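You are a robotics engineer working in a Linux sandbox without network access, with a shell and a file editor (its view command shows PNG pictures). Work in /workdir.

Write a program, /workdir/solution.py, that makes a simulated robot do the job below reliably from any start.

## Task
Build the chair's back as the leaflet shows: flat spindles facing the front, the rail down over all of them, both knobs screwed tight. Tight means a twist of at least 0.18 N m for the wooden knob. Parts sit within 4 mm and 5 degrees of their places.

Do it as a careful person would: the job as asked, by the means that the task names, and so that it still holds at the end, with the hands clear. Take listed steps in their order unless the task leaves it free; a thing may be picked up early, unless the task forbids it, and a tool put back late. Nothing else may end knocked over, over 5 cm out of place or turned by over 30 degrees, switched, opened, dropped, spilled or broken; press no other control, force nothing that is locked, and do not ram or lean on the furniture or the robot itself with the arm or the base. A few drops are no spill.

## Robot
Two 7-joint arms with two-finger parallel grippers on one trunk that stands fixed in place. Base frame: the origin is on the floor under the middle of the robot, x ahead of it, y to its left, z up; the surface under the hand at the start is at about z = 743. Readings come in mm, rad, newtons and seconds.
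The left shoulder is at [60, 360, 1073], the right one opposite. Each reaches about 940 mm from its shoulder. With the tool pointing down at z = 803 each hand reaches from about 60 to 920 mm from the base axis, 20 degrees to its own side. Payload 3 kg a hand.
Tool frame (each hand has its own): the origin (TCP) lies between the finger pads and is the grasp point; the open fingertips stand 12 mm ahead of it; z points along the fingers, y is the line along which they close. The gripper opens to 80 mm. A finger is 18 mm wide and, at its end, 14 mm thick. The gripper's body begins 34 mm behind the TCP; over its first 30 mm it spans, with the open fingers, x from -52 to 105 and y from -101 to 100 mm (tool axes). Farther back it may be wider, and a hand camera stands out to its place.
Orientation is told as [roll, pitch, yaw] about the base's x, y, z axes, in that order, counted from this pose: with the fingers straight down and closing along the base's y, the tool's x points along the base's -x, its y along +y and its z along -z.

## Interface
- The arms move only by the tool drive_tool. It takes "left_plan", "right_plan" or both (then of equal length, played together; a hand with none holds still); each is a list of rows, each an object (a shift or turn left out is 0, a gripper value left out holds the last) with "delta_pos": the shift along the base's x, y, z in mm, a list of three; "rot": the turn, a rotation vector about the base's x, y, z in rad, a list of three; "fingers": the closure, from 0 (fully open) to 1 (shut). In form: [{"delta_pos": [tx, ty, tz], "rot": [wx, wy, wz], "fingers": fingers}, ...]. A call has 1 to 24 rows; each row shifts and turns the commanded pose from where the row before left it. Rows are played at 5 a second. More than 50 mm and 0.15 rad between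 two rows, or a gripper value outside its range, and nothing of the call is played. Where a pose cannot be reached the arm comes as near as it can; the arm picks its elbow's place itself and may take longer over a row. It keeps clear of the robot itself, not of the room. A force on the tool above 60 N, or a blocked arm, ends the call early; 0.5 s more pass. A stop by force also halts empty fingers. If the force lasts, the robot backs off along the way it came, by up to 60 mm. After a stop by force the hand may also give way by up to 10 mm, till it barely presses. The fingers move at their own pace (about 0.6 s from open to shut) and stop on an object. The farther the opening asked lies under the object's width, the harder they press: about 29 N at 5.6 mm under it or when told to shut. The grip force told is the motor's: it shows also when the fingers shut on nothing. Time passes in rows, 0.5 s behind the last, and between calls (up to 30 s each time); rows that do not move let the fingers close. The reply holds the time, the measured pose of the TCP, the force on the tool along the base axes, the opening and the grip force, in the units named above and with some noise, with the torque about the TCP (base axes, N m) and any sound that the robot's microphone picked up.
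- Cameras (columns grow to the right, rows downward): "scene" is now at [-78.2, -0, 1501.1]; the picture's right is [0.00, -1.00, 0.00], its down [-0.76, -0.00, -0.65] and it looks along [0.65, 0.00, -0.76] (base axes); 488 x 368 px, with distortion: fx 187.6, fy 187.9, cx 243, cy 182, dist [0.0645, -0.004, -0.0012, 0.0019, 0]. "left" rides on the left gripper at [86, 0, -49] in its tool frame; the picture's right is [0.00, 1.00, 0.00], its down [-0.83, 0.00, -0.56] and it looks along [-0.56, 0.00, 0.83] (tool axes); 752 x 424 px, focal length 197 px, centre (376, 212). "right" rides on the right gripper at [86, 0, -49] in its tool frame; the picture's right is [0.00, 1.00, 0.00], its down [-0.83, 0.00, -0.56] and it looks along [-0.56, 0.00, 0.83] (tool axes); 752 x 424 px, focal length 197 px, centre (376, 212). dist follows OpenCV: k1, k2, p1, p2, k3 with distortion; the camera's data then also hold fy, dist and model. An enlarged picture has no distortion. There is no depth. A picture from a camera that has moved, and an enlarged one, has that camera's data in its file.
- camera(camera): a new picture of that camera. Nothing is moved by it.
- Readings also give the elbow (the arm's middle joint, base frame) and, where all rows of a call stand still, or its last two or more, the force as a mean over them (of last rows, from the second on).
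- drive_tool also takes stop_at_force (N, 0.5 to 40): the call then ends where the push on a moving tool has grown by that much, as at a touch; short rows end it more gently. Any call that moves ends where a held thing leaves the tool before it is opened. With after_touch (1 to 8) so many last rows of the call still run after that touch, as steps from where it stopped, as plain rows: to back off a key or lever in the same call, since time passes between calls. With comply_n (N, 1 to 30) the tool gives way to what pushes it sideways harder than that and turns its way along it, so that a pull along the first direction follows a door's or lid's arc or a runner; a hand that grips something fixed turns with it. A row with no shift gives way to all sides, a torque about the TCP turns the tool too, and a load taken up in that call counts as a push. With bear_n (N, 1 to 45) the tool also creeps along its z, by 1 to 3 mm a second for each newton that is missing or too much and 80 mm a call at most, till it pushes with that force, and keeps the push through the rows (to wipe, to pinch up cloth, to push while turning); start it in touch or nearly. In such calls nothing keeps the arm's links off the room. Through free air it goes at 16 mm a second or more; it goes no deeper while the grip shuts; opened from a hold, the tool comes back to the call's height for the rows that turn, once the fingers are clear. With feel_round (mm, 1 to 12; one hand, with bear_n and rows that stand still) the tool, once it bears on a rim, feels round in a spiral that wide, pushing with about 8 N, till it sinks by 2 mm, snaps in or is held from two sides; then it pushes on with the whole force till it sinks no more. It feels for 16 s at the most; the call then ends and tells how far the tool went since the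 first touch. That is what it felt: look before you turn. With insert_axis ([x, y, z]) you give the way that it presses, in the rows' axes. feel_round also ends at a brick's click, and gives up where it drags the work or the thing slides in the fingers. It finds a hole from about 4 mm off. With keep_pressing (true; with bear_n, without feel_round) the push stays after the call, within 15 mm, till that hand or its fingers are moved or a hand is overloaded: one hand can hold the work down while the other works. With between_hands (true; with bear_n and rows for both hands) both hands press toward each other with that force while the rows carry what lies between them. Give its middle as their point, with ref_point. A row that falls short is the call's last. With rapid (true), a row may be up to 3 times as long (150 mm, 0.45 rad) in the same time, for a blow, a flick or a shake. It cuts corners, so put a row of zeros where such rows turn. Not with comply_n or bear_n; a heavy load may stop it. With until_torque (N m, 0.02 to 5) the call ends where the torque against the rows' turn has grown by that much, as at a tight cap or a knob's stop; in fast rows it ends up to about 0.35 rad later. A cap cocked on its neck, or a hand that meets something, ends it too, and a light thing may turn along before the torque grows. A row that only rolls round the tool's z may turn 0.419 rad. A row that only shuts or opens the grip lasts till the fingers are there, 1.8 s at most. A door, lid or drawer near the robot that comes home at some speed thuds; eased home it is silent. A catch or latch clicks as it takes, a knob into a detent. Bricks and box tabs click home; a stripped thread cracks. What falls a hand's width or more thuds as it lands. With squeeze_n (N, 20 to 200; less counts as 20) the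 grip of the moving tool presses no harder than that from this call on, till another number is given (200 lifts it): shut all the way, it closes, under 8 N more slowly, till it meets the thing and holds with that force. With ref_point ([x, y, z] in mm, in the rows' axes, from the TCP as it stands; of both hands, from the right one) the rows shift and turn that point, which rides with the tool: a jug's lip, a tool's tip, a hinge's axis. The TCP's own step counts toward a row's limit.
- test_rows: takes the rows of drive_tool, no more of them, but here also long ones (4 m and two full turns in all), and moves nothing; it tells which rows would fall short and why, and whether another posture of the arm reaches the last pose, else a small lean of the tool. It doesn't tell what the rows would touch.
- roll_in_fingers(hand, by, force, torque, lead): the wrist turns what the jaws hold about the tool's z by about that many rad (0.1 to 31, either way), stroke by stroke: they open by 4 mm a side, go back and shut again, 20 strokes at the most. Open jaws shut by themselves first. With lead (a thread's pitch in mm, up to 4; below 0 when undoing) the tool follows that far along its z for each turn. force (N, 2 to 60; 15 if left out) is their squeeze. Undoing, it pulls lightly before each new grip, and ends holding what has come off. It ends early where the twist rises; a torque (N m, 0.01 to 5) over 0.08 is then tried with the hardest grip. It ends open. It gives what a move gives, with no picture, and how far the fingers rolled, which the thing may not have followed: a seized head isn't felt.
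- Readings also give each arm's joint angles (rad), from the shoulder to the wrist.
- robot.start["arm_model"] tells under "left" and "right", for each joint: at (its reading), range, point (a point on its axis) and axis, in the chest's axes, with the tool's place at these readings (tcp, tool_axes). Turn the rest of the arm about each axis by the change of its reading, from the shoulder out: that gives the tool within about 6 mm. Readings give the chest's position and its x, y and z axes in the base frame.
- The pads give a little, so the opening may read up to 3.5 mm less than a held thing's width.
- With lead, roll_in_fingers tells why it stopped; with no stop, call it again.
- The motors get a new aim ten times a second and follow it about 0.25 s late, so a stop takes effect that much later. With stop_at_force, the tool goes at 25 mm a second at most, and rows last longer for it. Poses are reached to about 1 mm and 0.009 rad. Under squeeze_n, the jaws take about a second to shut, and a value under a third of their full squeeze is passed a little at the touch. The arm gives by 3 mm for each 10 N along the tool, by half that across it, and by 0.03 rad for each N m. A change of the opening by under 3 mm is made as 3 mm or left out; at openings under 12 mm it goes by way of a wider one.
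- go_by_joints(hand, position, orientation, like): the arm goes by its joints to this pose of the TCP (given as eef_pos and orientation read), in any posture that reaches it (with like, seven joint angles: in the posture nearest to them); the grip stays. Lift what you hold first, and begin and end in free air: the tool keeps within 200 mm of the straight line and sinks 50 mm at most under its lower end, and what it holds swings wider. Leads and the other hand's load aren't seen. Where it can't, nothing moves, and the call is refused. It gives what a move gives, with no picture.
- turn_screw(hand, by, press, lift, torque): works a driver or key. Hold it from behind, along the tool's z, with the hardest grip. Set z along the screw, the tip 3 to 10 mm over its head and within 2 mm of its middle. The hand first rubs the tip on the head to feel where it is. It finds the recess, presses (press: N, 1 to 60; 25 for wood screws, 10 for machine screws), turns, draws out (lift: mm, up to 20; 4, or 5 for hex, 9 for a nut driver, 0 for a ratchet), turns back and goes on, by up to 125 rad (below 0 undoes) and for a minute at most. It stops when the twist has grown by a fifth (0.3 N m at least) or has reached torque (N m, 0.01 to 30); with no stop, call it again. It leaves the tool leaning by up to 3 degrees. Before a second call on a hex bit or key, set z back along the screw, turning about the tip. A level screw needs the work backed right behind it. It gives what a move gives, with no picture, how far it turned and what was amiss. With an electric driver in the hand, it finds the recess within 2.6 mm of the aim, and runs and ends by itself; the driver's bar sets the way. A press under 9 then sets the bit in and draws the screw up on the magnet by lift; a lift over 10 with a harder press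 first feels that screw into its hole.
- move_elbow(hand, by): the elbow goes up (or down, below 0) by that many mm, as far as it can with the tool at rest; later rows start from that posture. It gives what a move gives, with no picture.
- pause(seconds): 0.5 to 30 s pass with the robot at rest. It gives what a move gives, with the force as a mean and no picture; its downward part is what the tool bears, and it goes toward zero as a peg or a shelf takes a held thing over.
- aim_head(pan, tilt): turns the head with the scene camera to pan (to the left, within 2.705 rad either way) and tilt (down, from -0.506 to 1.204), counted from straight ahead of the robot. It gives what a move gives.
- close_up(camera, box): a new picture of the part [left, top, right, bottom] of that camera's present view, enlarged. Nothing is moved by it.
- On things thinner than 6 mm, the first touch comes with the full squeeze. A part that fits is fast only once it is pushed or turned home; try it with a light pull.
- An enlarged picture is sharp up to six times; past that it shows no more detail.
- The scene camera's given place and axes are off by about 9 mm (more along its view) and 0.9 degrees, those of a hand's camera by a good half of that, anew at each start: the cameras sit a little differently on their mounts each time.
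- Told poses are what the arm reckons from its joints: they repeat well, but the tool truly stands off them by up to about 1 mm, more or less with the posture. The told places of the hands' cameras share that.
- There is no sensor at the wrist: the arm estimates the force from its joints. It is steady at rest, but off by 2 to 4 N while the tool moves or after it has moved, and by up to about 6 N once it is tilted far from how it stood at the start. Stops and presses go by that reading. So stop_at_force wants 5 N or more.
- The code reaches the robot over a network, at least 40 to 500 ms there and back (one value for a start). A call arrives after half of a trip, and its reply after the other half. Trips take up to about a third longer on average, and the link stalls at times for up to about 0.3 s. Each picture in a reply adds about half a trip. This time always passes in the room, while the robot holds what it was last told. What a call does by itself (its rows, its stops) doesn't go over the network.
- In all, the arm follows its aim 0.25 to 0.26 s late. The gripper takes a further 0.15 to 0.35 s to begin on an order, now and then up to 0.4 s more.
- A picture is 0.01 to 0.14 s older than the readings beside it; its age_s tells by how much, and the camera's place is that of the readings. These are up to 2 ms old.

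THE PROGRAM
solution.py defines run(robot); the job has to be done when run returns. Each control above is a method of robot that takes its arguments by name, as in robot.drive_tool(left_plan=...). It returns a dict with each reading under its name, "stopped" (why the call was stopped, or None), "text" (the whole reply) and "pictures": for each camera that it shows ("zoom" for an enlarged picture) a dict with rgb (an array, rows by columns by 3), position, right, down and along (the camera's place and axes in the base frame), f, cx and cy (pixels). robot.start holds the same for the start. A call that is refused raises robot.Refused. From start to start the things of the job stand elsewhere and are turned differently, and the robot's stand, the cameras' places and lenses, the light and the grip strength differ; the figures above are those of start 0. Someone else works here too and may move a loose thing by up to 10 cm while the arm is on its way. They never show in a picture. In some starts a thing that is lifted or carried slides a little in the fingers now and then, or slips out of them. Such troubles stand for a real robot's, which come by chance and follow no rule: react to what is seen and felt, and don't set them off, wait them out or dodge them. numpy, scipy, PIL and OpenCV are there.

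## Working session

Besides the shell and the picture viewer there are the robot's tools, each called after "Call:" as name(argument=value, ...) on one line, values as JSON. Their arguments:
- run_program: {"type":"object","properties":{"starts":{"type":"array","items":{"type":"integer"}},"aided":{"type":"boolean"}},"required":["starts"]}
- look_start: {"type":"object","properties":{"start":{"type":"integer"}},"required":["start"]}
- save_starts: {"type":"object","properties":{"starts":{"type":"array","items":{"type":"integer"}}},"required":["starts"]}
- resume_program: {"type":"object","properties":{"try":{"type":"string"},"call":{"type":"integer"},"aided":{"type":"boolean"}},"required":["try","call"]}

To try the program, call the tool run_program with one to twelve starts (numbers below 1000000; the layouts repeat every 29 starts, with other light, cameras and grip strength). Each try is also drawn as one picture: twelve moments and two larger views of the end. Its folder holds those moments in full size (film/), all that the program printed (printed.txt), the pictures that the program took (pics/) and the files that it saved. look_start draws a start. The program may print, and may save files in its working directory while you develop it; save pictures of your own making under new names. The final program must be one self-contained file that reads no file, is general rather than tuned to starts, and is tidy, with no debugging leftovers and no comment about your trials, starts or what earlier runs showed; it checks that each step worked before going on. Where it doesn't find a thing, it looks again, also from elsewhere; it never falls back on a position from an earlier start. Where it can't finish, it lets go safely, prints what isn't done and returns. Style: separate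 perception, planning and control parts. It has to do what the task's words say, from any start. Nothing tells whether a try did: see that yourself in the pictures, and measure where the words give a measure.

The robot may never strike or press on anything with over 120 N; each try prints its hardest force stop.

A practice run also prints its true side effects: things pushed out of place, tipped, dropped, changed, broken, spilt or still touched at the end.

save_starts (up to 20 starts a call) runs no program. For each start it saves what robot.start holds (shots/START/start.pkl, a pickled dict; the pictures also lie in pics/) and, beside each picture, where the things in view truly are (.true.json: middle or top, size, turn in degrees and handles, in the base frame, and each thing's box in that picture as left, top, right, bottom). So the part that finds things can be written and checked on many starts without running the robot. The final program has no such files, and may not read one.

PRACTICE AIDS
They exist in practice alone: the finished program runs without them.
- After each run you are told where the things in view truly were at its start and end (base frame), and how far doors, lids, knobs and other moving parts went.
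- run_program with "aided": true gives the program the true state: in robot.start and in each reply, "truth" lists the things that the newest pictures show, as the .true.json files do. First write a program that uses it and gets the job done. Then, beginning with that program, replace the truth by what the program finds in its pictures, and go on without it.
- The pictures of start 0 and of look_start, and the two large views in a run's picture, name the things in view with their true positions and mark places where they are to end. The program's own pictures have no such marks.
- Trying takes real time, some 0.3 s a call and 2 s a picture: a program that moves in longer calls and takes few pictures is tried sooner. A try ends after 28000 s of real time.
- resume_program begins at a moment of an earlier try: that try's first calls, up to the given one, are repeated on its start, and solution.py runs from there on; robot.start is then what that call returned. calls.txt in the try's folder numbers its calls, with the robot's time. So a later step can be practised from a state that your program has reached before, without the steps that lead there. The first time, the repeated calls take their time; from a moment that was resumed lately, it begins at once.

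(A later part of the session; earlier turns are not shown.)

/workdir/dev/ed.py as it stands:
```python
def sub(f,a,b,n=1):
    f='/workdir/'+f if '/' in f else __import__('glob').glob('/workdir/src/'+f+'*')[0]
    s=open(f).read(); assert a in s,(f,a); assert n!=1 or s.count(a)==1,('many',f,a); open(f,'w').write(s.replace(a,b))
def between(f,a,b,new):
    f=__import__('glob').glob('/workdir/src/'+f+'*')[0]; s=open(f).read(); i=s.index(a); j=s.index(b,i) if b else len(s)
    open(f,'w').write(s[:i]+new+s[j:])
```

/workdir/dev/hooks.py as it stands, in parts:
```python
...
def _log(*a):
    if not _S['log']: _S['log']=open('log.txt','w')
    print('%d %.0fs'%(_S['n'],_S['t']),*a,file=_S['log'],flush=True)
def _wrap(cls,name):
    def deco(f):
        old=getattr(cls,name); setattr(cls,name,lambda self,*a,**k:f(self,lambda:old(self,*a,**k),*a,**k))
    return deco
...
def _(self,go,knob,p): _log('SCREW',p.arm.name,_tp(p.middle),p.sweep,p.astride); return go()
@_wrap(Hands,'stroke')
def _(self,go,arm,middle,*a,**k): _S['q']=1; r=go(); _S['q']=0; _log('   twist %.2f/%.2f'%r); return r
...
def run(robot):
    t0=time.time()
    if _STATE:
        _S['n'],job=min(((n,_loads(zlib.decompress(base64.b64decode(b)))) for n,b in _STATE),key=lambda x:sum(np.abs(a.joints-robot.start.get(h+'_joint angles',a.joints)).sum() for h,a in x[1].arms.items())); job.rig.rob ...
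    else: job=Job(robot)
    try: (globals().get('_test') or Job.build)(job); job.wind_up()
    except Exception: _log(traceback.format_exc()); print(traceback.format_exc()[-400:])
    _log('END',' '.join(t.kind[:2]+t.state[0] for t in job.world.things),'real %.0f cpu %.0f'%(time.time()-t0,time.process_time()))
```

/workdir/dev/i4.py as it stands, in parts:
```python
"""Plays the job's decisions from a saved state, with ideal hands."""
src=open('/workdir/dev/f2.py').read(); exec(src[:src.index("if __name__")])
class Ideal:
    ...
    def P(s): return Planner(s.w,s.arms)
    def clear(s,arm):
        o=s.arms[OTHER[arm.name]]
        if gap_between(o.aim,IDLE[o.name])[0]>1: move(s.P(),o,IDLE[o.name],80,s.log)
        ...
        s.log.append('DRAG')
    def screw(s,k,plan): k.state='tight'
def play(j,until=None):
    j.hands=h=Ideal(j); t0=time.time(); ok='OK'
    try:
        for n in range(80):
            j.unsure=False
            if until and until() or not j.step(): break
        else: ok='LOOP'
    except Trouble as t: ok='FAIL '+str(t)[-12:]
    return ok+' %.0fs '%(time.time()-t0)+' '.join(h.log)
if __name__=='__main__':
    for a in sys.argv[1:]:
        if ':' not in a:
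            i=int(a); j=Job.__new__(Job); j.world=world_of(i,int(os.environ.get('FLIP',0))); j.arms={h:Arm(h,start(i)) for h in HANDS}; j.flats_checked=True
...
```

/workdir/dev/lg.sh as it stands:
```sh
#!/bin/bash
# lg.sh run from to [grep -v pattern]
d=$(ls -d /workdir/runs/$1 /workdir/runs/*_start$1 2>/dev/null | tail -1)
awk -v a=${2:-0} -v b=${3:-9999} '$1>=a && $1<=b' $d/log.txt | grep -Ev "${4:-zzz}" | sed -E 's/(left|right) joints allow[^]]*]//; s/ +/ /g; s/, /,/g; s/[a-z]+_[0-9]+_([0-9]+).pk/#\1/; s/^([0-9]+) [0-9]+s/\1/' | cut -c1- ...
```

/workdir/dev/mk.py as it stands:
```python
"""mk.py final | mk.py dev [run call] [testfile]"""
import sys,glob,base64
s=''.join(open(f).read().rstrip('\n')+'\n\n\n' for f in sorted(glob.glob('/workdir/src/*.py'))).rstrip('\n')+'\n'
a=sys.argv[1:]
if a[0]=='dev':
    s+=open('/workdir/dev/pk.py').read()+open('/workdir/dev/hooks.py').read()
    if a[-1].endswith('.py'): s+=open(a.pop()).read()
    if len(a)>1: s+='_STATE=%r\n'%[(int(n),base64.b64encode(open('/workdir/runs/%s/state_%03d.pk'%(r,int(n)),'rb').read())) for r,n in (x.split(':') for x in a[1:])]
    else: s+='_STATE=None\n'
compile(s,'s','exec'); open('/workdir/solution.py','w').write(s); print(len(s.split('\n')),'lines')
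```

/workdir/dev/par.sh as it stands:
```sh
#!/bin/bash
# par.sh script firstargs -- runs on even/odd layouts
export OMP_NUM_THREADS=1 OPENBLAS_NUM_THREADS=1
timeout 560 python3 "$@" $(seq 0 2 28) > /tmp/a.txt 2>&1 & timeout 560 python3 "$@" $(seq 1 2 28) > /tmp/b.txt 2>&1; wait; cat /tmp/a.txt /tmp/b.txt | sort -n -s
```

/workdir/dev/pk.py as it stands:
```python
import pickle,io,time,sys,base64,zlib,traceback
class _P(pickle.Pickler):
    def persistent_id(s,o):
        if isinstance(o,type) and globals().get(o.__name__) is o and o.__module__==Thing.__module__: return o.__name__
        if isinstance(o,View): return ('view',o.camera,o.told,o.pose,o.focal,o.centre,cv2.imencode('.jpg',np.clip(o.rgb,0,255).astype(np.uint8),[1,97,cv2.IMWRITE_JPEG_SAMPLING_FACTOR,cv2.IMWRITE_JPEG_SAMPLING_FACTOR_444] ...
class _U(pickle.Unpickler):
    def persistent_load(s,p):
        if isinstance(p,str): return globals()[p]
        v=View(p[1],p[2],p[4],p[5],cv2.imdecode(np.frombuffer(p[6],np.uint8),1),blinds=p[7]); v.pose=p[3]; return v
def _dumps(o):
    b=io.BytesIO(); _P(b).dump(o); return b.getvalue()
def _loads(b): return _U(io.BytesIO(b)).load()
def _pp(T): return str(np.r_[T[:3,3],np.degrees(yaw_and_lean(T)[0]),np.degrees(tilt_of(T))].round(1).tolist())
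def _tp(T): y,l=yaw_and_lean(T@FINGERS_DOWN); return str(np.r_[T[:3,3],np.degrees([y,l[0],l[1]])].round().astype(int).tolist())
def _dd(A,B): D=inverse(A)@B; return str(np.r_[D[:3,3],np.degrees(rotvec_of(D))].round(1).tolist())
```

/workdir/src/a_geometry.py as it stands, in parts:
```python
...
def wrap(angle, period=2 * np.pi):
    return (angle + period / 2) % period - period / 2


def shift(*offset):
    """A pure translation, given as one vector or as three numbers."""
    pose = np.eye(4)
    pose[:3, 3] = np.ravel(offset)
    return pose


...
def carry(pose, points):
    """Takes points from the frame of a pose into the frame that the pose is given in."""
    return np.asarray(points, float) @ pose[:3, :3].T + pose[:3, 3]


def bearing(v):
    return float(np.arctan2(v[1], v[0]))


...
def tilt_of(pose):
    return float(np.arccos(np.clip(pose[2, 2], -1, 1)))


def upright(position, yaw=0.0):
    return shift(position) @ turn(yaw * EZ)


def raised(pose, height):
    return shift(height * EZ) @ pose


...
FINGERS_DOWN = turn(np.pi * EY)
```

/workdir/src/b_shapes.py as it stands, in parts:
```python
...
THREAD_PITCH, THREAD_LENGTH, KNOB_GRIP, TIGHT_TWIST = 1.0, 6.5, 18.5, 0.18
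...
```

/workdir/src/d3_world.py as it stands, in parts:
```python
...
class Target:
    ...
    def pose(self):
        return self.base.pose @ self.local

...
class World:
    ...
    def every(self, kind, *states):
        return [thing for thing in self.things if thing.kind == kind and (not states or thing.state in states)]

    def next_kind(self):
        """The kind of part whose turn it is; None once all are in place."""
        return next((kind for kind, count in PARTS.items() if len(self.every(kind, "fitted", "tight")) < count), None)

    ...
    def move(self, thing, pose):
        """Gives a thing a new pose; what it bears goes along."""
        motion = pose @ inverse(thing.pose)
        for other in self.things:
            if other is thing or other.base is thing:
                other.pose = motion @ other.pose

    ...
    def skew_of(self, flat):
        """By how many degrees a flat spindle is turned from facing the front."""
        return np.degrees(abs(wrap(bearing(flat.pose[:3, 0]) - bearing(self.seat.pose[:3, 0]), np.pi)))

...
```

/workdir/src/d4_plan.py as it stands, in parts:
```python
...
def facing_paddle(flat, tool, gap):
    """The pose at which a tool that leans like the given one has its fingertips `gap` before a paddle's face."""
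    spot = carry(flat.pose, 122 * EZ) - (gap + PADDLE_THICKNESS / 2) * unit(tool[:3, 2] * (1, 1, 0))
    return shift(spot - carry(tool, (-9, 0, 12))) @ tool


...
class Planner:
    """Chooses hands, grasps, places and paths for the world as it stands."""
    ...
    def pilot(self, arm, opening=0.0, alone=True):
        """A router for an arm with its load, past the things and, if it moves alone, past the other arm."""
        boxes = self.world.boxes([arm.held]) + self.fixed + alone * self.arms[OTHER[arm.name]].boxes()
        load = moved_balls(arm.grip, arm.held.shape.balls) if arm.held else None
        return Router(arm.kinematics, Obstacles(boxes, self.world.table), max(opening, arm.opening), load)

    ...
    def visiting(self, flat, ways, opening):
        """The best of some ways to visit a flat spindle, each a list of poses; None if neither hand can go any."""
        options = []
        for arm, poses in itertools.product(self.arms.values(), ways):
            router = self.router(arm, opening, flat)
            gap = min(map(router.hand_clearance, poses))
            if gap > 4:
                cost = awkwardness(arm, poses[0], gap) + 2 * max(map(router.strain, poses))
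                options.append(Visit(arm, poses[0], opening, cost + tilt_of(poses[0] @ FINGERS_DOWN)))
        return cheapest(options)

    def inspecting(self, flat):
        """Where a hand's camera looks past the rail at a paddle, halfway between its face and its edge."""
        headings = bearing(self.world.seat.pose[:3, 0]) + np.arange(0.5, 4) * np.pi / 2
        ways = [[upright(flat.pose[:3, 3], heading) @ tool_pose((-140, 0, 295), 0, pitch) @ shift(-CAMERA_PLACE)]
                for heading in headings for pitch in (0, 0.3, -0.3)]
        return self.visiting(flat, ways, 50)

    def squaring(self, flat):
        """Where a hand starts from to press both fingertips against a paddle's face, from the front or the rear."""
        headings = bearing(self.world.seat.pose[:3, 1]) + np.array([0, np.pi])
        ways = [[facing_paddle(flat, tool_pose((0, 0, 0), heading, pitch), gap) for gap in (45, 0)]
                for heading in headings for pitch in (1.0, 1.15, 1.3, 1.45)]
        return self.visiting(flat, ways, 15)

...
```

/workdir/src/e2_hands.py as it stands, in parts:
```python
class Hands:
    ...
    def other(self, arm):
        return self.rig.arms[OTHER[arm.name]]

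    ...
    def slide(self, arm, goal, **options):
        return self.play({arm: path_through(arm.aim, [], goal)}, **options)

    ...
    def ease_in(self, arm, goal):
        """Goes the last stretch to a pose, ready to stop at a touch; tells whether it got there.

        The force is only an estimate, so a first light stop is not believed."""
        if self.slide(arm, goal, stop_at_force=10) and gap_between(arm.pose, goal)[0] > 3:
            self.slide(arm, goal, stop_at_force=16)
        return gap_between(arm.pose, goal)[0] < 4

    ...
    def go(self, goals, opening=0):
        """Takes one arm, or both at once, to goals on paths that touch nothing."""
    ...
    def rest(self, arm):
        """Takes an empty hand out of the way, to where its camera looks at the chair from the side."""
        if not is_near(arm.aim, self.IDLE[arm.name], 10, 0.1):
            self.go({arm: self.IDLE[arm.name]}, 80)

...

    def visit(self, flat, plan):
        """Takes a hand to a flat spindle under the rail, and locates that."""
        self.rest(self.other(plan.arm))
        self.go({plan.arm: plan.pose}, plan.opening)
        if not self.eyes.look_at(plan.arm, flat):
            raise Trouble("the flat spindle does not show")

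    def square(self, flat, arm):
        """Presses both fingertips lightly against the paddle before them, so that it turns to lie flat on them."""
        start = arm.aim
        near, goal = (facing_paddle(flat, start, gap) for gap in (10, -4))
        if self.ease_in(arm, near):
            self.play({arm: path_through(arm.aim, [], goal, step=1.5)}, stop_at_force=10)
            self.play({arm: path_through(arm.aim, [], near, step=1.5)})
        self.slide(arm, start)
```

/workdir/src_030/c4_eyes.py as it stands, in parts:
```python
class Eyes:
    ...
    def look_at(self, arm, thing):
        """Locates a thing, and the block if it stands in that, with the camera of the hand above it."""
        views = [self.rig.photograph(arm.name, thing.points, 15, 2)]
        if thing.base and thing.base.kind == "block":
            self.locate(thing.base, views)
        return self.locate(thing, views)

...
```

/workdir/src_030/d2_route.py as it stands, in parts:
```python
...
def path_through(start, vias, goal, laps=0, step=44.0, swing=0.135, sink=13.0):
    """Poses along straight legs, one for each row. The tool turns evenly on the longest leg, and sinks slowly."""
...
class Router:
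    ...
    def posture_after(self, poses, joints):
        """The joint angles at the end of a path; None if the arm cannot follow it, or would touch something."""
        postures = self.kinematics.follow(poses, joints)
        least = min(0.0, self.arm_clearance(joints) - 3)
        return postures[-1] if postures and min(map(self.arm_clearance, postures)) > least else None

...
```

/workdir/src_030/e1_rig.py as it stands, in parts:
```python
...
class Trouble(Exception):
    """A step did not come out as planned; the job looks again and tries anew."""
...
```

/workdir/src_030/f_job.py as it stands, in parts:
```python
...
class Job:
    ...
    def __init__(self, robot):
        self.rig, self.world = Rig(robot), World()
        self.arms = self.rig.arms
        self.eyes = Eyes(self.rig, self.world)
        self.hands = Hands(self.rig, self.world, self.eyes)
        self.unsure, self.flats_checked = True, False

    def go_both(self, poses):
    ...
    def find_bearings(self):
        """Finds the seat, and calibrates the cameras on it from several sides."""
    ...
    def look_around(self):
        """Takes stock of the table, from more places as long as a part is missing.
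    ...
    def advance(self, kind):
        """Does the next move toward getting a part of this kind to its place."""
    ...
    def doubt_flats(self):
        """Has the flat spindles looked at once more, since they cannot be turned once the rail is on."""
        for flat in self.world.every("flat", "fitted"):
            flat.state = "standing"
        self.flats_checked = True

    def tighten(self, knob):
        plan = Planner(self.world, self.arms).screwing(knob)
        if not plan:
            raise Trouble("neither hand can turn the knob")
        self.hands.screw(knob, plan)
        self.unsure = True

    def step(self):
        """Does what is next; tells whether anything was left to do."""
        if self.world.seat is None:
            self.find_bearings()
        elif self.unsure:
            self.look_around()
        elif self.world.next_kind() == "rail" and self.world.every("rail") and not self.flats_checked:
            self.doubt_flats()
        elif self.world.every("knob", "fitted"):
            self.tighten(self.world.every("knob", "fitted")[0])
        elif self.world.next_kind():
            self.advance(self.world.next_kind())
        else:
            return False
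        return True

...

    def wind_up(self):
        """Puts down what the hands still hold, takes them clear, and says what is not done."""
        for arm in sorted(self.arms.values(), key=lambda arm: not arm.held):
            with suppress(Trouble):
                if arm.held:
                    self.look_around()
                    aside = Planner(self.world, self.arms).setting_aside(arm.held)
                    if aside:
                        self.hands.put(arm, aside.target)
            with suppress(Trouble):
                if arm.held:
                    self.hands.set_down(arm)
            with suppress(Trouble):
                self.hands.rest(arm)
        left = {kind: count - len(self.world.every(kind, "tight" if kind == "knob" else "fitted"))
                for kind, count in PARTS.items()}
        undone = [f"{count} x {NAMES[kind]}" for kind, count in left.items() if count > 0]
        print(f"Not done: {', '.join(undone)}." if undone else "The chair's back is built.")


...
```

```bash
cd /workdir && cat > /tmp/e.py <<'EOF'
import sys; sys.path.insert(0,'/workdir/dev')
from ed import *
sub('d4','''    return shift(spot - carry(tool, (-9, 0, 12))) @ tool''','''    return shift(spot - carry(tool, (np.copysign(9, tool[2, 0]), 0, 12))) @ tool''')
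sub('d4','''                for heading in headings for pitch in (1.0, 1.15, 1.3, 1.45)]''','''                for heading in headings for pitch in np.outer((1, -1), np.arange(0.95, 1.6, 0.15)).ravel()]''')
sub('f_','''        self.unsure, self.flats_checked = True, False
''','''        self.unsure, self.flats_checked, self.finished = True, False, False
''')
between('f_','''    def step(self):''','''    def wind_up''','''    def touch_up(self):
        """Looks whether the flat spindles still face the front after the screwing, and squares one that does not."""
        for flat in sorted(self.world.every("flat"), key=lambda flat: flat.place):
            self.hands.visit(flat, Planner(self.world, self.arms).inspecting(flat))
            if self.world.skew_of(flat) > 3.5:
                self.hands.square(flat, Planner(self.world, self.arms).squaring(flat))
                raise Trouble("a flat spindle had turned")
        self.finished = True

    def step(self):
        """Does what is next."""
        if self.world.seat is None:
            self.find_bearings()
        elif self.unsure:
            self.look_around()
        elif self.world.next_kind() == "rail" and self.world.every("rail") and not self.flats_checked:
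            self.doubt_flats()
        elif self.world.every("knob", "fitted"):
            self.tighten(self.world.every("knob", "fitted")[0])
        elif self.world.next_kind():
            self.advance(self.world.next_kind())
        else:
            self.touch_up()

    def build(self):
        troubles = []
        for _ in range(self.MOST_STEPS):
            try:
                self.step()
            except Trouble as trouble:
                print(f"Looking again: {trouble}.")
                self.unsure = True
                self.flats_checked = bool(self.world.every("rail", "held", "standing", "fitted"))
                troubles.append(str(trouble))
                if len(troubles) > self.MOST_TROUBLES or troubles[-5:] == troubles[-1:] * 5:
                    return
            if self.finished:
                return

''')
sub('f_','''        print(f"Not done: {', '.join(undone)}." if undone else "The chair's back is built.")''','''        undone = ", ".join(undone) or "making sure that the flat spindles face the front"
        print("The chair's back is built." if self.finished else f"Not done: {undone}.")''')
sub('f_','''        """Has the flat spindles looked at once more, since they cannot be turned once the rail is on."""''','''        """Has the flat spindles looked at once more, since they cannot be taken out once the rail is on."""''')
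between('e2','''    def visit(self''',None,'''    def visit(self, flat, plan):
        """Takes a hand to a flat spindle under the rail, and locates that."""
        if not plan:
            raise Trouble("neither hand can get at the flat spindle")
        self.rest(self.other(plan.arm))
        try:
            self.go({plan.arm: plan.pose}, plan.opening)
            if not self.eyes.look_at(plan.arm, flat):
                raise Trouble("the flat spindle does not show")
        except Trouble:
            plan.arm.missed.append(plan.pose)
            raise

    def square(self, flat, plan):
        """Presses both fingertips lightly against a paddle, so that it turns to lie flat on them."""
        self.visit(flat, plan)
        arm = plan.arm
        near, goal = (facing_paddle(flat, plan.pose, gap) for gap in (10, -4))
        if self.ease_in(arm, near):
            self.play({arm: path_through(arm.aim, [], goal, step=1.5)}, stop_at_force=10)
            self.play({arm: path_through(arm.aim, [], near, step=1.5)})
        self.slide(arm, plan.pose)
''')
sub('dev/i4.py','''    def screw(s,k,plan): k.state='tight'
''','''    def screw(s,k,plan):
        k.state='tight'; k.pose=raised(k.pose,-THREAD_LENGTH)
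        for a in s.arms.values(): s.clear(a)
    def visit(s,f,p):
        if not p: s.log.append('|NOVIEW%d'%f.place); return
        s.clear(p.arm); n=len(s.log); move(s.P(),p.arm,p.pose,p.opening,s.log); p.arm.opening=p.opening; s.log.insert(n,'|v%s%.1f'%(p.arm.name[0],p.cost))
        p=s.P().squaring(f)
        if not p: s.log.append('NOSQ'); return
        s.clear(p.arm); move(s.P(),p.arm,p.pose,p.opening,s.log); p.arm.opening=p.opening
        ok=s.P().pilot(p.arm).posture_after(path_through(p.pose,[],facing_paddle(f,p.pose,-4)),p.arm.joints) is not None
        s.log.append('q%s%s%+.1f:%.1f%s'%(p.arm.name[0],'F' if p.pose[:3,2]@s.w.seat.pose[:3,1]>0 else 'R',-np.sign(p.pose[2,0])*tilt_of(p.pose@FINGERS_DOWN),p.cost,'' if ok else ' NOPUSH'))
        for a in s.arms.values(): s.clear(a)
''')
sub('dev/i4.py','''            if until and until() or not j.step(): break''','''            if until and until() or j.step() or j.finished: break''')
sub('dev/i4.py','''    j.hands=h=Ideal(j);''','''    j.finished=False; j.hands=h=Ideal(j);''')
sub('dev/hooks.py',"job.rig.robot=robot; _log","job.rig.robot=robot; job.finished=False; _log")
EOF
python3 /tmp/e.py; dev/par.sh dev/i4.py | sed -E 's/ ?\([^)]*\)//g; s/  +/ /g' | cut -c1-200
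```

```text
0 OK 12s kn@18Lp3 fs0p3 vl0.0 qlR+1.0:1.0 vl0.0 qlR+1.0:1.0 vl0.0 qlR+1.0:1.0
1 OK 14s flb6Rp3 fs1p3 rob1Rp3 fs2p3 rob0Rp3 fs0p3 ra@0L ls ra@0Rp2 fs0p2 kn@18L ls vr0.0 qrF-1.4:3.3 vr0.0 qrF-1.2:2.8 vr0.1 qlF-1.2:3.6
2 OK 25s fl@48Rp2 h fs5 rob3Rp3 fs6p3 rob2Rp3 fs0p3 rob1Rp5 fs2p5 rob0Lp6 fs4p6 vl0.0 qlR+1.0:1.0 vl0.0 qlR+1.0:1.0 vl0.0 qlR+1.0:1.0
3 OK 21s fl@48R h fs5 ra@0L CLOSE11 fs0 kn@18Lp3 fs0p3 vl0.1 qlR+1.0:1.9 vl0.0 qlR+1.0:1.0 vl0.0 qlR+1.0:1.0
4 OK 18s fl@48Rp3 h fs1 rob1Rp3 fs2p3 kn@18Lp3 fs1p3 vr0.0 qrF-1.4:3.2 vr0.0 qrF-1.2:2.7 vr0.1 qlF-1.4:3.5
5 OK 15s fl@48R h fs1 rob0Rp3 fs6p3 kn@18Lp5 fs1p5 vl0.0 qlR+1.0:1.0 vl0.0 qrF+1.0:1.0 vl0.0 qlR+1.0:1.0
6 OK 19s fl@47R h fs1 kn@18Lp3 fs0p3 vr0.0 qrR+1.0:1.0 vr0.0 qlF+1.0:1.0 vr0.0 qrR+1.0:1.0
7 OK 25s flb4Rp3 fs3p3 fl@47Rp5 h fs1p3 rob2Rp3 fs4p3 rob1Rp3 fs2p3 rob0Lp3 fs0p3 kn@18Lp5 fs1p5 vl0.1 qrF-1.4:3.8 vl0.0 NORIGHT-0.7 qrF+1.0:2.6 vl0.0 qlF-1.4:3.2
8 OK 13s fl@47R h fs1 kn@18Rp3 fs1p3 vl0.1 qlF-1.4:3.5 vr0.0 qlF-1.2:2.5 vr0.1 qlF-1.4:3.2
9 OK 61s flb4R fs5 DRAG fl@20Lp2 CLOSE14 NORIGHT1.7 h fs1 vl0.0 qrR+1.0:1.0 vl0.0 qlF+1.0:1.0 vr0.0 qrR+1.0:1.5
10 OK 13s fl@77Rp3 h fs3 kn@18Lp3 fs0p3 vr0.0 qrR+1.0:1.0 vr0.0 qrR+1.0:1.0 vr0.0 qrR+1.0:1.0
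11 OK 15s fl@48Rp2 h fs1 rob0Rp3 fs0p3 vr0.0 qrF-1.4:3.3 vr0.0 qlF-1.2:2.9 vr0.1 qlF-1.4:3.6
12 OK 20s fl@19Rp3 h fs5 rob2Rp3 fs0p3 rob0Lp3 fs6p3 ra@0Lp2 fs0p2 kn@18Lp3 fs0p3 vl0.3 qlR-1.4:1.9 vl0.0 qrF+1.0:1.1 vl0.1 qlF-1.4:2.2
13 OK 20s fl@47Rp3 h fs3 kn@18Rp3 fs1p3 vl0.1 qrF-1.4:3.5 vr0.0 qlF-1.2:2.5 vr0.1 qlF-1.4:3.2
14 OK 14s fl@47Rp2 h fs1 rob0Rp3 fs0p3 vr0.0 qlF-1.4:3.2 vr0.0 qlF-1.2:2.3 vr0.1 qlF-1.4:3.0
15 OK 8s rob0Rp3 fs0p3 ra@0Rp2 fs0p2 kn@18Rp5 fs1p6 vr0.0 qrF-1.4:3.4 vr0.0 qlF-1.2:2.7 vr0.1 qrF-1.2:5.3
16 OK 11s flb5Rp3 fs5p3 rob0Rp3 fs6p3 kn@18Lp5 fs1p5 vl0.0 qlR+1.0:1.0 vr0.0 qlR+1.0:1.0 vr0.0 qlR+1.0:1.0
17 OK 13s fl@63Rp3 h fs1 vr0.0 qlF-1.4:3.5 vr0.0 qlF-1.2:2.6 vr0.1 qlF-1.4:3.3
18 OK 16s fl@47R h fs1 rob1Rp3 fs2p3 rob0Rp3 fs0p3 vr0.0 qlF-1.4:3.1 vr0.0 qlF-1.2:2.4 vr0.1 qlF-1.4:3.1
19 OK 24s DRAG rob0Rp3 fs0p3 ra@0Lp5 fs0p5 kn@18L ls kn@18Rp5 fs0p5 vr0.0 qrR+1.0:1.0 vr0.0 qrR+1.0:1.0 vr0.0 qrR+1.0:1.0
20 OK 12s rob1Rp3 fs2p3 rob0Rp5 fs4p5 kn@18Lp3 fs0p3 vl0.0 qlR+1.0:1.0 vl0.0 qlR+1.0:1.0 vl0.0 qlR+1.0:1.0
21 OK 10s rob0Rp3 fs0p3 kn@18Lp5 fs0p5 vr0.0 qrR+1.0:1.0 vr0.0 qrR+1.0:1.0 vr0.0 qrR+1.0:1.0
22 OK 20s fl@62Rp3 h fs1 rob0Rp3 fs6p3 kn@18Lp3 fs1p3 vl0.0 qlR+1.0:1.0 vl0.0 qlR+1.0:1.0 vl0.0 qlR+1.0:1.0
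23 OK 30s fl@48Rp3 NORIGHT1.7 h fs5 rob0Rp3 fs6p3 kn@18Lp3 fs0p3 vr0.2 qrF-1.4:2.1 vr0.0 qrF+1.0:1.2 vr0.0 NOROUTE qlR-1.4:1.8
24 OK 25s fl@48Rp3 h fs5p3 rob3Rp3 fs6p3 rob2Rp3 fs4p3 rob1Rp5 fs2p5 rob0Lp6 sb3p6 rob3Rp3 fs0p3 kn@18Rp5 fs0p5 vr0.0 qrR+1.0:1.0 vr0.0 qrR+1.0:1.0 vr0.0 qrR+1.0:1.0
25 OK 10s rob0Rp3 fs0p3 kn@18Lp3 fs0p3 vr0.0 qrR+1.0:1.0 vr0.0 qrR+1.0:1.0 vr0.0 qrR+1.0:1.0
26 OK 16s fl@48Rp3 h fs5 rob1Rp3 fs2p3 rob0Rp6 fs0p6 ra@0Lp2 fs0p2 kn@18Rp3 fs0p3 vr0.0 qrR+1.0:1.0 vr0.0 qrR+1.0:1.0 vr0.0 qrR+1.0:1.0
27 OK 10s rob0Rp3 fs0p3 kn@18Rp5 fs0p5 vr0.0 qrR+1.0:1.0 vr0.0 qrR+1.0:1.0 vr0.0 qrR+1.0:1.0
28 OK 15s fl@78Rp2 h fs3 flb4Rp3 fs1p3 kn@18Lp5 fs1p5 vl0.1 qrF-1.4:3.5 vl0.0 qrF-1.2:2.8 vl0.0 qlF-1.4:3.3
```

```bash
cd /workdir && cat > /tmp/e.py <<'EOF'
import sys; sys.path.insert(0,'/workdir/dev')
from ed import *
sub('d4','for gap in (45, 0)]','for gap in (45, -4)]')
sub('d4','''            if gap > 4:
                cost = awk''','''            if gap > 2:
                cost = awk''')
sub('dev/hooks.py','''@_wrap(Hands,'stroke')''','''@_wrap(Hands,'visit')
def _(self,go,flat,p):
    _log('VISIT',flat.place,p and (p.arm.name,_tp(p.pose),p.opening,round(p.cost,1))); go()
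    _log('   skew %.1f'%np.degrees(wrap(bearing(flat.pose[:3,0])-bearing(self.world.seat.pose[:3,0]),np.pi)),'seat %.1f'%np.degrees(bearing(self.world.seat.pose[:3,0])))
@_wrap(Hands,'stroke')''')
EOF
python3 /tmp/e.py; python3 dev/i4.py 1 7 15 23 12| sed -E 's/ ?\([^)]*\)//g; s/  +/ /g; s/OK.* fs[0-9p]* v/ v/' | cut -c1-200; python3 dev/mk.py dev 030_start314:566
```

```text
1 OK 14s flb6Rp3 fs1p3 rob1Rp3 fs2p3 rob0Rp3 fs0p3 ra@0L ls ra@0Rp2 fs0p2 kn@18L ls vr0.0 qrF-1.4:4.1 vr0.0 qrF-1.4:3.0 vr0.1 qlF-1.4:4.4
7  vl0.1 qrF-1.4:4.6 vl0.0 NORIGHT-0.7 qrF+1.0:2.6 vl0.0 qlF-1.4:4.0
15  vr0.0 qrF-1.4:4.2 vr0.0 qlF-1.4:2.9 vr0.1 qrF-1.4:6.1
23  vr0.2 qrF-1.4:2.9 vr0.0 qrF+1.0:1.2 vr0.0 NOROUTE qlR-1.4:1.8
12  vl0.3 qlR-1.4:1.9 vl0.0 qrF+1.0:1.2 vl0.1 qlF-1.4:3.0
2679 lines
```

Call:
resume_program(try="030_start314", call=566, aided=true)

```text
start 314: the program ran to its end; ended at 1044 s after 79 calls; force stops 0; side effects: none; picture: runs/035_start314/film.png
truly, at the start (base frame, mm): chair seat middle [623.0, -184.0, 854.0], turned 176.0 degrees; round spindle middle [239.0, -398.0, 842.0], turned -99.0 degrees; flat spindle middle [429.0, -427.0, 842.0], turned -123.0 degrees; round spindle middle [287.0, -405.0, 842.0], turned -99.0 degrees; flat spindle middle [476.0, -434.0, 842.0], turned -99.0 degrees; round spindle middle [334.0, -412.0, 842.0], turned -99.0 degrees; flat spindle middle [584.0, -478.0, 743.0], turned -51.0 degrees; round spindle middle [382.0, -420.0, 842.0], turned -99.0 degrees; top rail middle [462.0, 119.0, 755.0], turned -10.0 degrees; wooden knob middle [450.0, 262.0, 751.0], turned -119.0 degrees; wooden knob middle [639.0, 263.0, 751.0], turned -120.0 degrees; spindle block middle [382.0, -420.0, 755.0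], turned -9.0 degrees
truly, at the end (base frame, mm): chair seat middle [622.0, -184.0, 854.0], turned 176.0 degrees; round spindle middle [745.0, -320.0, 842.0], turned -81.0 degrees; flat spindle middle [612.0, -334.0, 842.0], turned 176.0 degrees; round spindle middle [657.0, -335.0, 842.0], turned -103.0 degrees; flat spindle middle [525.0, -319.0, 842.0], turned 178.0 degrees; round spindle middle [568.0, -329.0, 842.0], turned -75.0 degrees; flat spindle middle [701.0, -330.0, 842.0], turned -3.0 degrees; round spindle middle [482.0, -303.0, 842.0], turned -108.0 degrees; top rail middle [614.0, -308.0, 940.0], turned 176.0 degrees; wooden knob middle [437.0, -282.0, 972.0], turned -156.0 degrees; wooden knob middle [793.0, -305.0, 972.0], turned 98.0 degrees
Looking again: a flat spindle had turned.
Looking again: a flat spindle had turned.
The chair's back is built.
```

```bash
cd /workdir && dev/lg.sh 035_start314 0 999 'follow|stock|block|se\[' | cut -c1-130
```

```text
566 RESUME ['stopped','text','clock','left_eef_pos']
566 VISIT 1 ('right','[660,-365,996,41,0,0]',50,np.float64(0.0))
567 true c622,-184:176.0 f612,-334:-175.0 f525,-319:178.0 f701,-330:4.0 w437,-282:-156.0 w793,-305:98.0
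570 locate flat True 0.90/75 [-0.2,-0.3,0.1,0.2,0.0,5.9] #1
570 skew 7.5 seat 176.5
570 VISIT 1 ('right','[696,-395,869,86,0,-63]',15,np.float64(1.1))
573 locate flat True 0.89/147 [0.6,0.9,-0.8,-0.2,0.2,-1.7] #2
573 skew 5.7 seat 176.5
574 . stop r[700,-360,869,86,0,-63] z868.7 o15.0 F[-1,-2,0] T0.06 
575 true f701,-330:-4.0
575 . stop r[701,-350,869,86,0,-63] z869.2 o15.0 F[-1,-8,-1] T0.05 
576 true f701,-330:-3.0
576 resync r [-1.6,1.0,3.2,0.0,-0.0,-0.2]
577 resync r [-0.8,0.2,2.4,0.0,-0.0,-0.2]
577 TROUBLE a flat spindle had turned
590 J r j3 0.6>0.0 z1250 [0.4,-0.2,0.0] 
598 VISIT 1 ('right','[661,-365,995,41,0,0]',50,np.float64(0.0))
602 locate flat True 0.89/71 [-0.8,-0.8,0.2,0.0,0.0,-6.6] #4
602 skew -0.8 seat 176.5
602 VISIT 3 ('right','[572,-369,995,41,0,0]',50,np.float64(0.0))
605 locate flat True 0.90/78 [-0.1,0.8,0.1,0.0,-0.0,9.0] #5
605 skew 8.4 seat 176.5
605 VISIT 3 ('right','[608,-400,871,86,0,-54]',15,np.float64(1.0))
608 locate flat True 0.93/140 [-0.8,-0.4,-0.8,0.1,-0.1,-3.7] #6
608 skew 4.7 seat 176.5
609 . stop r[610,-362,872,86,0,-54] z871.6 o15.0 F[-2,-3,0] T-0.11 
610 true f612,-334:176.0
610 . stop r[612,-354,871,86,0,-54] z871.4 o15.0 F[-1,-7,0] T-0.04 
611 resync r [-1.8,0.1,2.9,0.1,-0.3,-0.0]
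612 TROUBLE a flat spindle had turned
625 J r j3 0.4>0.0 z1250 [-0.5,-0.1,0.3] 
633 VISIT 1 ('right','[660,-366,995,41,0,0]',50,np.float64(0.0))
637 locate flat True 0.90/73 [0.3,-0.2,0.2,-0.0,-0.1,-0.2] #8
637 skew -1.0 seat 176.4
637 VISIT 3 ('right','[572,-369,995,41,0,0]',50,np.float64(0.0))
640 locate flat True 0.90/79 [0.8,0.3,0.2,-0.0,-0.1,-4.7] #9
640 skew 0.0 seat 176.4
640 VISIT 5 ('right','[484,-354,996,41,0,0]',50,np.float64(0.0))
643 locate flat True 0.90/83 [0.4,-0.9,0.1,0.0,-0.0,0.8] #10
643 skew 1.5 seat 176.4
645 J r j3 -0.6>-0.2 z1230 [-0.3,-0.7,-0.1] 
645 END sel knt flf knt bll flf flf rof rof rof rof raf real 135 cpu 24
```

View /workdir/runs/035_start314/film.png

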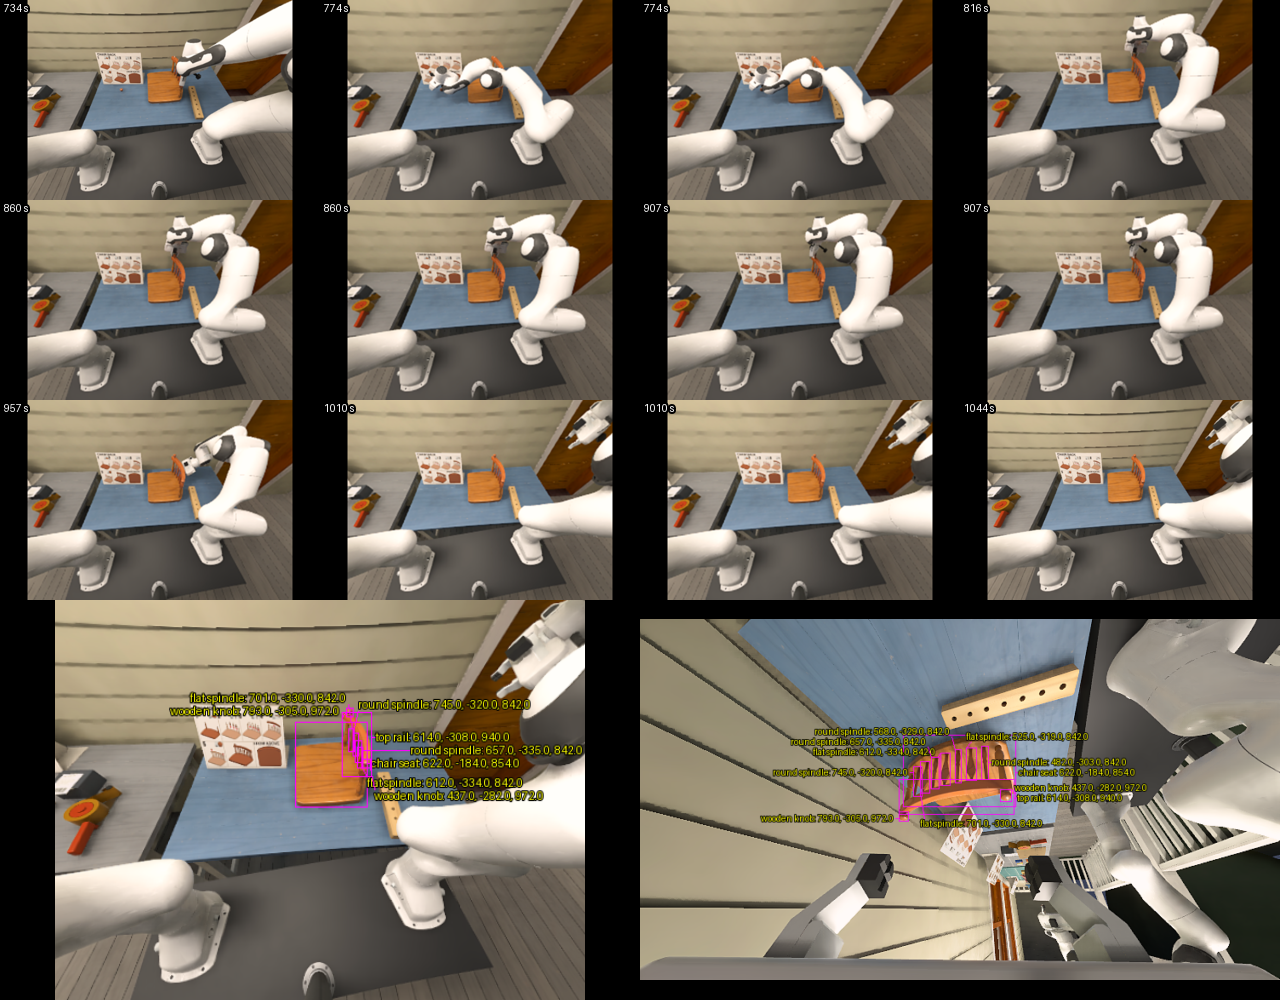

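```bash
cd /workdir && cat > dev/test_sq.py <<'EOF'
def _test(job):
    w=job.world
    for flat in sorted(w.every('flat'),key=lambda f:f.place):
        try:
            job.hands.visit(flat,Planner(w,job.arms).inspecting(flat))
            p=Planner(w,job.arms).squaring(flat)
            a={1:0.17,3:0.2,5:-0.17}[flat.place]   # make it askew on purpose, along the bow
            c=flat.pose[:3,3]; p.pose=upright(c,a)@shift(-c)@p.pose
            job.hands.square(flat,p)
        except Trouble as t: _log('TESTTROUBLE',t)
    _log('SKEWED')
    job.build()
EOF
S=""; for s in 291 305 297 302 313 295; do n=$(ls runs/030_start$s/state_* | tail -1 | sed -E 's/.*state_([0-9]+).pk/\1/'); S="$S 030_start$s:$n"; done; echo $S; python3 dev/mk.py dev $S dev/test_sq.py
```

```text
030_start291:476 030_start305:421 030_start297:542 030_start302:478 030_start313:437 030_start295:673
2691 lines
```

Call:
resume_program(try="030_start305", call=421, aided=true)

```text
start 305: the program ran to its end; ended at 930 s after 172 calls; force stops 0; side effects: none; picture: runs/036_start305/film.png
truly, at the start (base frame, mm): chair seat middle [604.0, -90.0, 861.0], turned -93.0 degrees; round spindle middle [435.0, -398.0, 849.0], turned -110.0 degrees; flat spindle middle [615.0, -465.0, 849.0], turned -134.0 degrees; round spindle middle [480.0, -415.0, 849.0], turned -110.0 degrees; flat spindle middle [660.0, -481.0, 849.0], turned -110.0 degrees; round spindle middle [525.0, -431.0, 849.0], turned -110.0 degrees; flat spindle middle [705.0, -498.0, 849.0], turned -86.0 degrees; round spindle middle [570.0, -448.0, 849.0], turned -110.0 degrees; top rail middle [613.0, 191.0, 763.0], turned -6.0 degrees; wooden knob middle [564.0, 310.0, 759.0], turned -69.0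 degrees; wooden knob middle [663.0, 275.0, 759.0], turned 61.0 degrees; spindle block middle [570.0, -448.0, 762.0], turned -20.0 degrees
truly, at the end (base frame, mm): chair seat middle [602.0, -88.0, 861.0], turned -94.0 degrees; round spindle middle [738.0, 36.0, 849.0], turned -106.0 degrees; flat spindle middle [748.0, -9.0, 849.0], turned -94.0 degrees; round spindle middle [753.0, -54.0, 849.0], turned -92.0 degrees; flat spindle middle [737.0, -185.0, 849.0], turned -94.0 degrees; round spindle middle [747.0, -141.0, 849.0], turned -92.0 degrees; flat spindle middle [752.0, -98.0, 849.0], turned -94.0 degrees; round spindle middle [721.0, -228.0, 849.0], turned -107.0 degrees; top rail middle [726.0, -96.0, 948.0], turned -94.0 degrees; wooden knob middle [700.0, -273.0, 981.0], turned 0.0 degrees; wooden knob middle [723.0, 83.0, 980.0], turned 34.0 degrees
Looking again: a flat spindle had turned.
Looking again: a flat spindle had turned.
Looking again: a flat spindle had turned.
The chair's back is built.
```

Call:
resume_program(try="030_start313", call=437, aided=true)

```text
start 313: the program ran to its end; ended at 1085 s after 180 calls; force stops 0; side effects: none; picture: runs/037_start313/film.png
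truly, at the start (base frame, mm): chair seat middle [534.0, -135.0, 864.0], turned 93.0 degrees; round spindle middle [376.0, -432.0, 852.0], turned -94.0 degrees; flat spindle middle [568.0, -447.0, 852.0], turned -118.0 degrees; round spindle middle [424.0, -436.0, 852.0], turned -94.0 degrees; flat spindle middle [616.0, -451.0, 852.0], turned -94.0 degrees; round spindle middle [472.0, -440.0, 852.0], turned -94.0 degrees; flat spindle middle [855.0, -314.0, 753.0], turned 23.0 degrees; round spindle middle [520.0, -444.0, 852.0], turned -94.0 degrees; top rail middle [592.0, 157.0, 765.0], turned -2.0 degrees; wooden knob middle [409.0, 260.0, 761.0], turned -115.0 degrees; wooden knob middle [613.0, 240.0, 761.0], turned -87.0 degrees; spindle block middle [520.0, -444.0, 765.0], turned -4.0 degrees
truly, at the end (base frame, mm): chair seat middle [533.0, -136.0, 864.0], turned 93.0 degrees; round spindle middle [399.0, -11.0, 852.0], turned -88.0 degrees; flat spindle middle [398.0, -231.0, 852.0], turned -87.0 degrees; round spindle middle [413.0, -274.0, 852.0], turned -72.0 degrees; flat spindle middle [383.0, -144.0, 852.0], turned -87.0 degrees; round spindle middle [388.0, -188.0, 852.0], turned -72.0 degrees; flat spindle middle [389.0, -56.0, 852.0], turned -87.0 degrees; round spindle middle [383.0, -100.0, 852.0], turned -72.0 degrees; top rail middle [410.0, -143.0, 950.0], turned 93.0 degrees; wooden knob middle [415.0, 36.0, 982.0], turned -157.0 degrees; wooden knob middle [433.0, -320.0, 982.0], turned -119.0 degrees
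Looking again: a flat spindle had turned.
Looking again: a flat spindle had turned.
Looking again: a flat spindle had turned.
The chair's back is built.
```

Call:
resume_program(try="030_start297", call=542, aided=true)

```text
start 297: the program ran to its end; ended at 1434 s after 176 calls; force stops 0; side effects: none; picture: runs/038_start297/film.png
truly, at the start (base frame, mm): chair seat middle [602.0, 31.0, 851.0], turned -83.0 degrees; round spindle middle [452.0, -336.0, 839.0], turned -76.0 degrees; flat spindle middle [638.0, -288.0, 839.0], turned -100.0 degrees; round spindle middle [499.0, -324.0, 839.0], turned -76.0 degrees; flat spindle middle [685.0, -276.0, 839.0], turned -76.0 degrees; round spindle middle [545.0, -312.0, 839.0], turned -76.0 degrees; flat spindle middle [703.0, -337.0, 741.0], turned 118.0 degrees; round spindle middle [592.0, -300.0, 839.0], turned -76.0 degrees; top rail middle [566.0, 323.0, 753.0], turned 2.0 degrees; wooden knob middle [419.0, 410.0, 749.0], turned 124.0 degrees; wooden knob middle [552.0, 466.0, 749.0], turned -98.0 degrees; spindle block middle [592.0, -300.0, 752.0], turned 14.0 degrees
truly, at the end (base frame, mm): chair seat middle [602.0, 32.0, 851.0], turned -83.0 degrees; round spindle middle [712.0, 179.0, 839.0], turned 22.0 degrees; flat spindle middle [751.0, 51.0, 839.0], turned -83.0 degrees; round spindle middle [743.0, 94.0, 839.0], turned -68.0 degrees; flat spindle middle [752.0, -38.0, 839.0], turned -83.0 degrees; round spindle middle [754.0, 7.0, 839.0], turned -67.0 degrees; flat spindle middle [730.0, 137.0, 839.0], turned -83.0 degrees; round spindle middle [745.0, -83.0, 839.0], turned -53.0 degrees; top rail middle [724.0, 48.0, 938.0], turned -83.0 degrees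; wooden knob middle [733.0, -131.0, 970.0], turned -36.0 degrees; wooden knob middle [688.0, 222.0, 970.0], turned -133.0 degrees
Looking again: a flat spindle had turned.
Looking again: a flat spindle had turned.
Looking again: a flat spindle had turned.
The chair's back is built.
```

```bash
cd /workdir && for r in 036_start305 037_start313 038_start297; do echo "== $r"; awk '/VISIT/{op=($0~/, 15,/)?"q":"v"; printf " %s%s",op,$4} /skew/&&op=="v"{printf "=%s",$4} /locate flat/&&$6+0<0.8{printf "(m%s)",$6} / true /{for(i=4;i<=NF;i++) if($i~/^[fc]/){split($i,a,":"); printf " [%s%d]",substr($i,1,1),a[2]}} /\. stop/{match($0,/F\[[^]]*\]/); split(substr($0,RSTART+2,RLENGTH-3),f,","); printf " F%d%s",sqrt(f[1]^2+f[2]^2),($0~/stopped/)?"S":""} /TROUBLE|SKEWED|go failed/{printf " %s\n",$3}' runs/$r/log.txt; echo; done
```

```text
== 036_start305
 v1 [c-94] [f-93] [f-92] [f-92]=0.2 q1 F1 [f-84] F2S v3=1.4 q3 F3 [f-82] F10 [f-82] v5=1.6 q5 F2 [f-103] F10 [f-104] SKEWED
 v1=9.1 q1 F1 [f-94] F6 TROUBLE
 v1=-0.6 v3=10.7 q3 F3 [f-94] F10 [f-94] TROUBLE
 v1=-0.9 v3=-0.8 v5=-9.8 q5 F1 [f-94] F6 TROUBLE
 v1=-0.3 v3(m0.78/73)=-1.1 v5=0.3
== 037_start313
 v1 [c93] [f-87] [f-86] [f-87]=-1.2 q1 F2 [f-77] [f-87] F2S v3=-0.3 q3 F1 [f-76] F1 v5=1.0 q5 F2 [f-97] F3 [f-97] SKEWED
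 v1=9.6 q1 F0 [c93] [f-87] [f-76] F6 TROUBLE
 v1=-0.3 v3=10.9 q3 F1 [f-87] F1 TROUBLE
 v1=-0.4 v3=0.8 v5=-9.4 q5 F0 F6 TROUBLE
 v1=-2.1 v3=0.9 v5=1.0
== 038_start297
 v1 [c-83] [f-82] [f-82] [f-83]=-0.3 q1 F0 [f-73] F0S v3=0.3 q3 F0 [f-71] F0S v5=0.2 q5 F1 [f-92] F4S SKEWED
 v1=9.7 q1 F1 F0S TROUBLE
 v1=-0.0 v3=11.5 q3 F1 [f-83] F1S TROUBLE
 v1=-0.2 v3=-0.4 v5=-10.3 q5 F3 [f-83] F6 TROUBLE
 v1=-0.2 v3=-0.3 v5=0.0
```

```bash
cd /workdir && sed -i 's/if self.world.skew_of(flat) > 3.5:/if self.world.skew_of(flat) > 3.0:/' src/f_job.py && for r in runs/030_*; do echo -n "${r#*start}:"; awk '/SCREW/{printf "\n   sw%s a%.1f:",$7,$8; tot=0} /stopped/{st=1} /twist/{split($4,a,"/"); tot+=a[1]; if(tot>35||st) printf " %s%s",st?"S":(a[1]>.6?"L":""),a[2]; if(st) printf "@%.1f",tot; st=0} /locate|lower/{st=0} /\. stop/&&tot>30{printf " |"} /follow/{tot=0}' $r/log.txt | sed -E 's/sw[^ ]* a[^:]*://' | tr '\n' ';'; echo; done
```

```text
291:;    S-0.23@37.8 0.45;    S0.01@30.3 L-0.05 S-0.27@38.0 0.37 0.38
292:;    S-0.33@37.9 0.55;    S-0.16@37.7 0.35 0.32
293:;    S0.08@38.0 S-0.17@38.0 0.31 0.23 0.33 0.32;    S-0.24@37.8 0.26 0.16 0.37 0.44
295:;    S-0.02@34.5 0.01 -0.09 0.02 -0.07 S-0.05@38.7 0.17 0.15 0.13 0.12 0.11 0.17 | 0.51;    S0.01@26.9 L0.01 L-0.11 S-0.13@37.7 0.26 0.32 0.07 0.25 0.19 0.18 S-0.21@40.3 0.26 0.16 0.37 0.23 0.14 0.04 L0.06 L0.25 L-0.02 S-0.01@47.4 0.07 0.16 0.07 0.14 0.17 0.27 S-0.12@49.8 0.01 0.17 0.14 0.30 0.20 0.13
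297:;    S-0.04@36.2 -0.16 0.09 -0.06 -0.02 0.37 0.43;    S0.00@5.2 S-0.22@37.8 0.29 0.27 0.19 0.28 0.24 0.29 | 0.66
299:;    L0.11 L0.16 S-0.07@43.2 0.17 0.14 0.17 0.07 0.11 0.21 | 0.35 0.43;    L0.12 S-0.12@38.6 0.02 0.02 0.13 0.13 0.16 0.06 | 0.23 0.11 0.06 0.07 0.11 S-0.11@42.0 0.21 0.06 0.10 0.16 0.08 0.10 | 0.18 0.17 0.11 0.27 0.22 S-0.13@46.0 0.12 0.14 0.08 0.10 0.10 0.07 | 0.23 0.34 0.29
302:;    S-0.43@37.9 0.57;    S-0.28@37.8 0.46
305:;    S-0.31@37.9 0.35 0.54;    L0.03 L0.04 L0.01 1.21
309:;    S-0.01@35.7 -0.13 0.02 -0.01 -0.04 -0.05 0.24 S-0.35@38.0 0.42 0.47;    L0.05 L0.29 S-0.40@38.6 0.28 0.41
313:;    S-0.07@37.6 0.19 0.33 0.50;    S-0.16@37.8 0.44 0.54
314:;    S-0.08@37.9 0.45;    S-0.21@37.8 0.34 0.25 0.23 0.39
316:;    S0.07@37.7 0.27 0.37;    S-0.10@37.7 0.29 0.34
```

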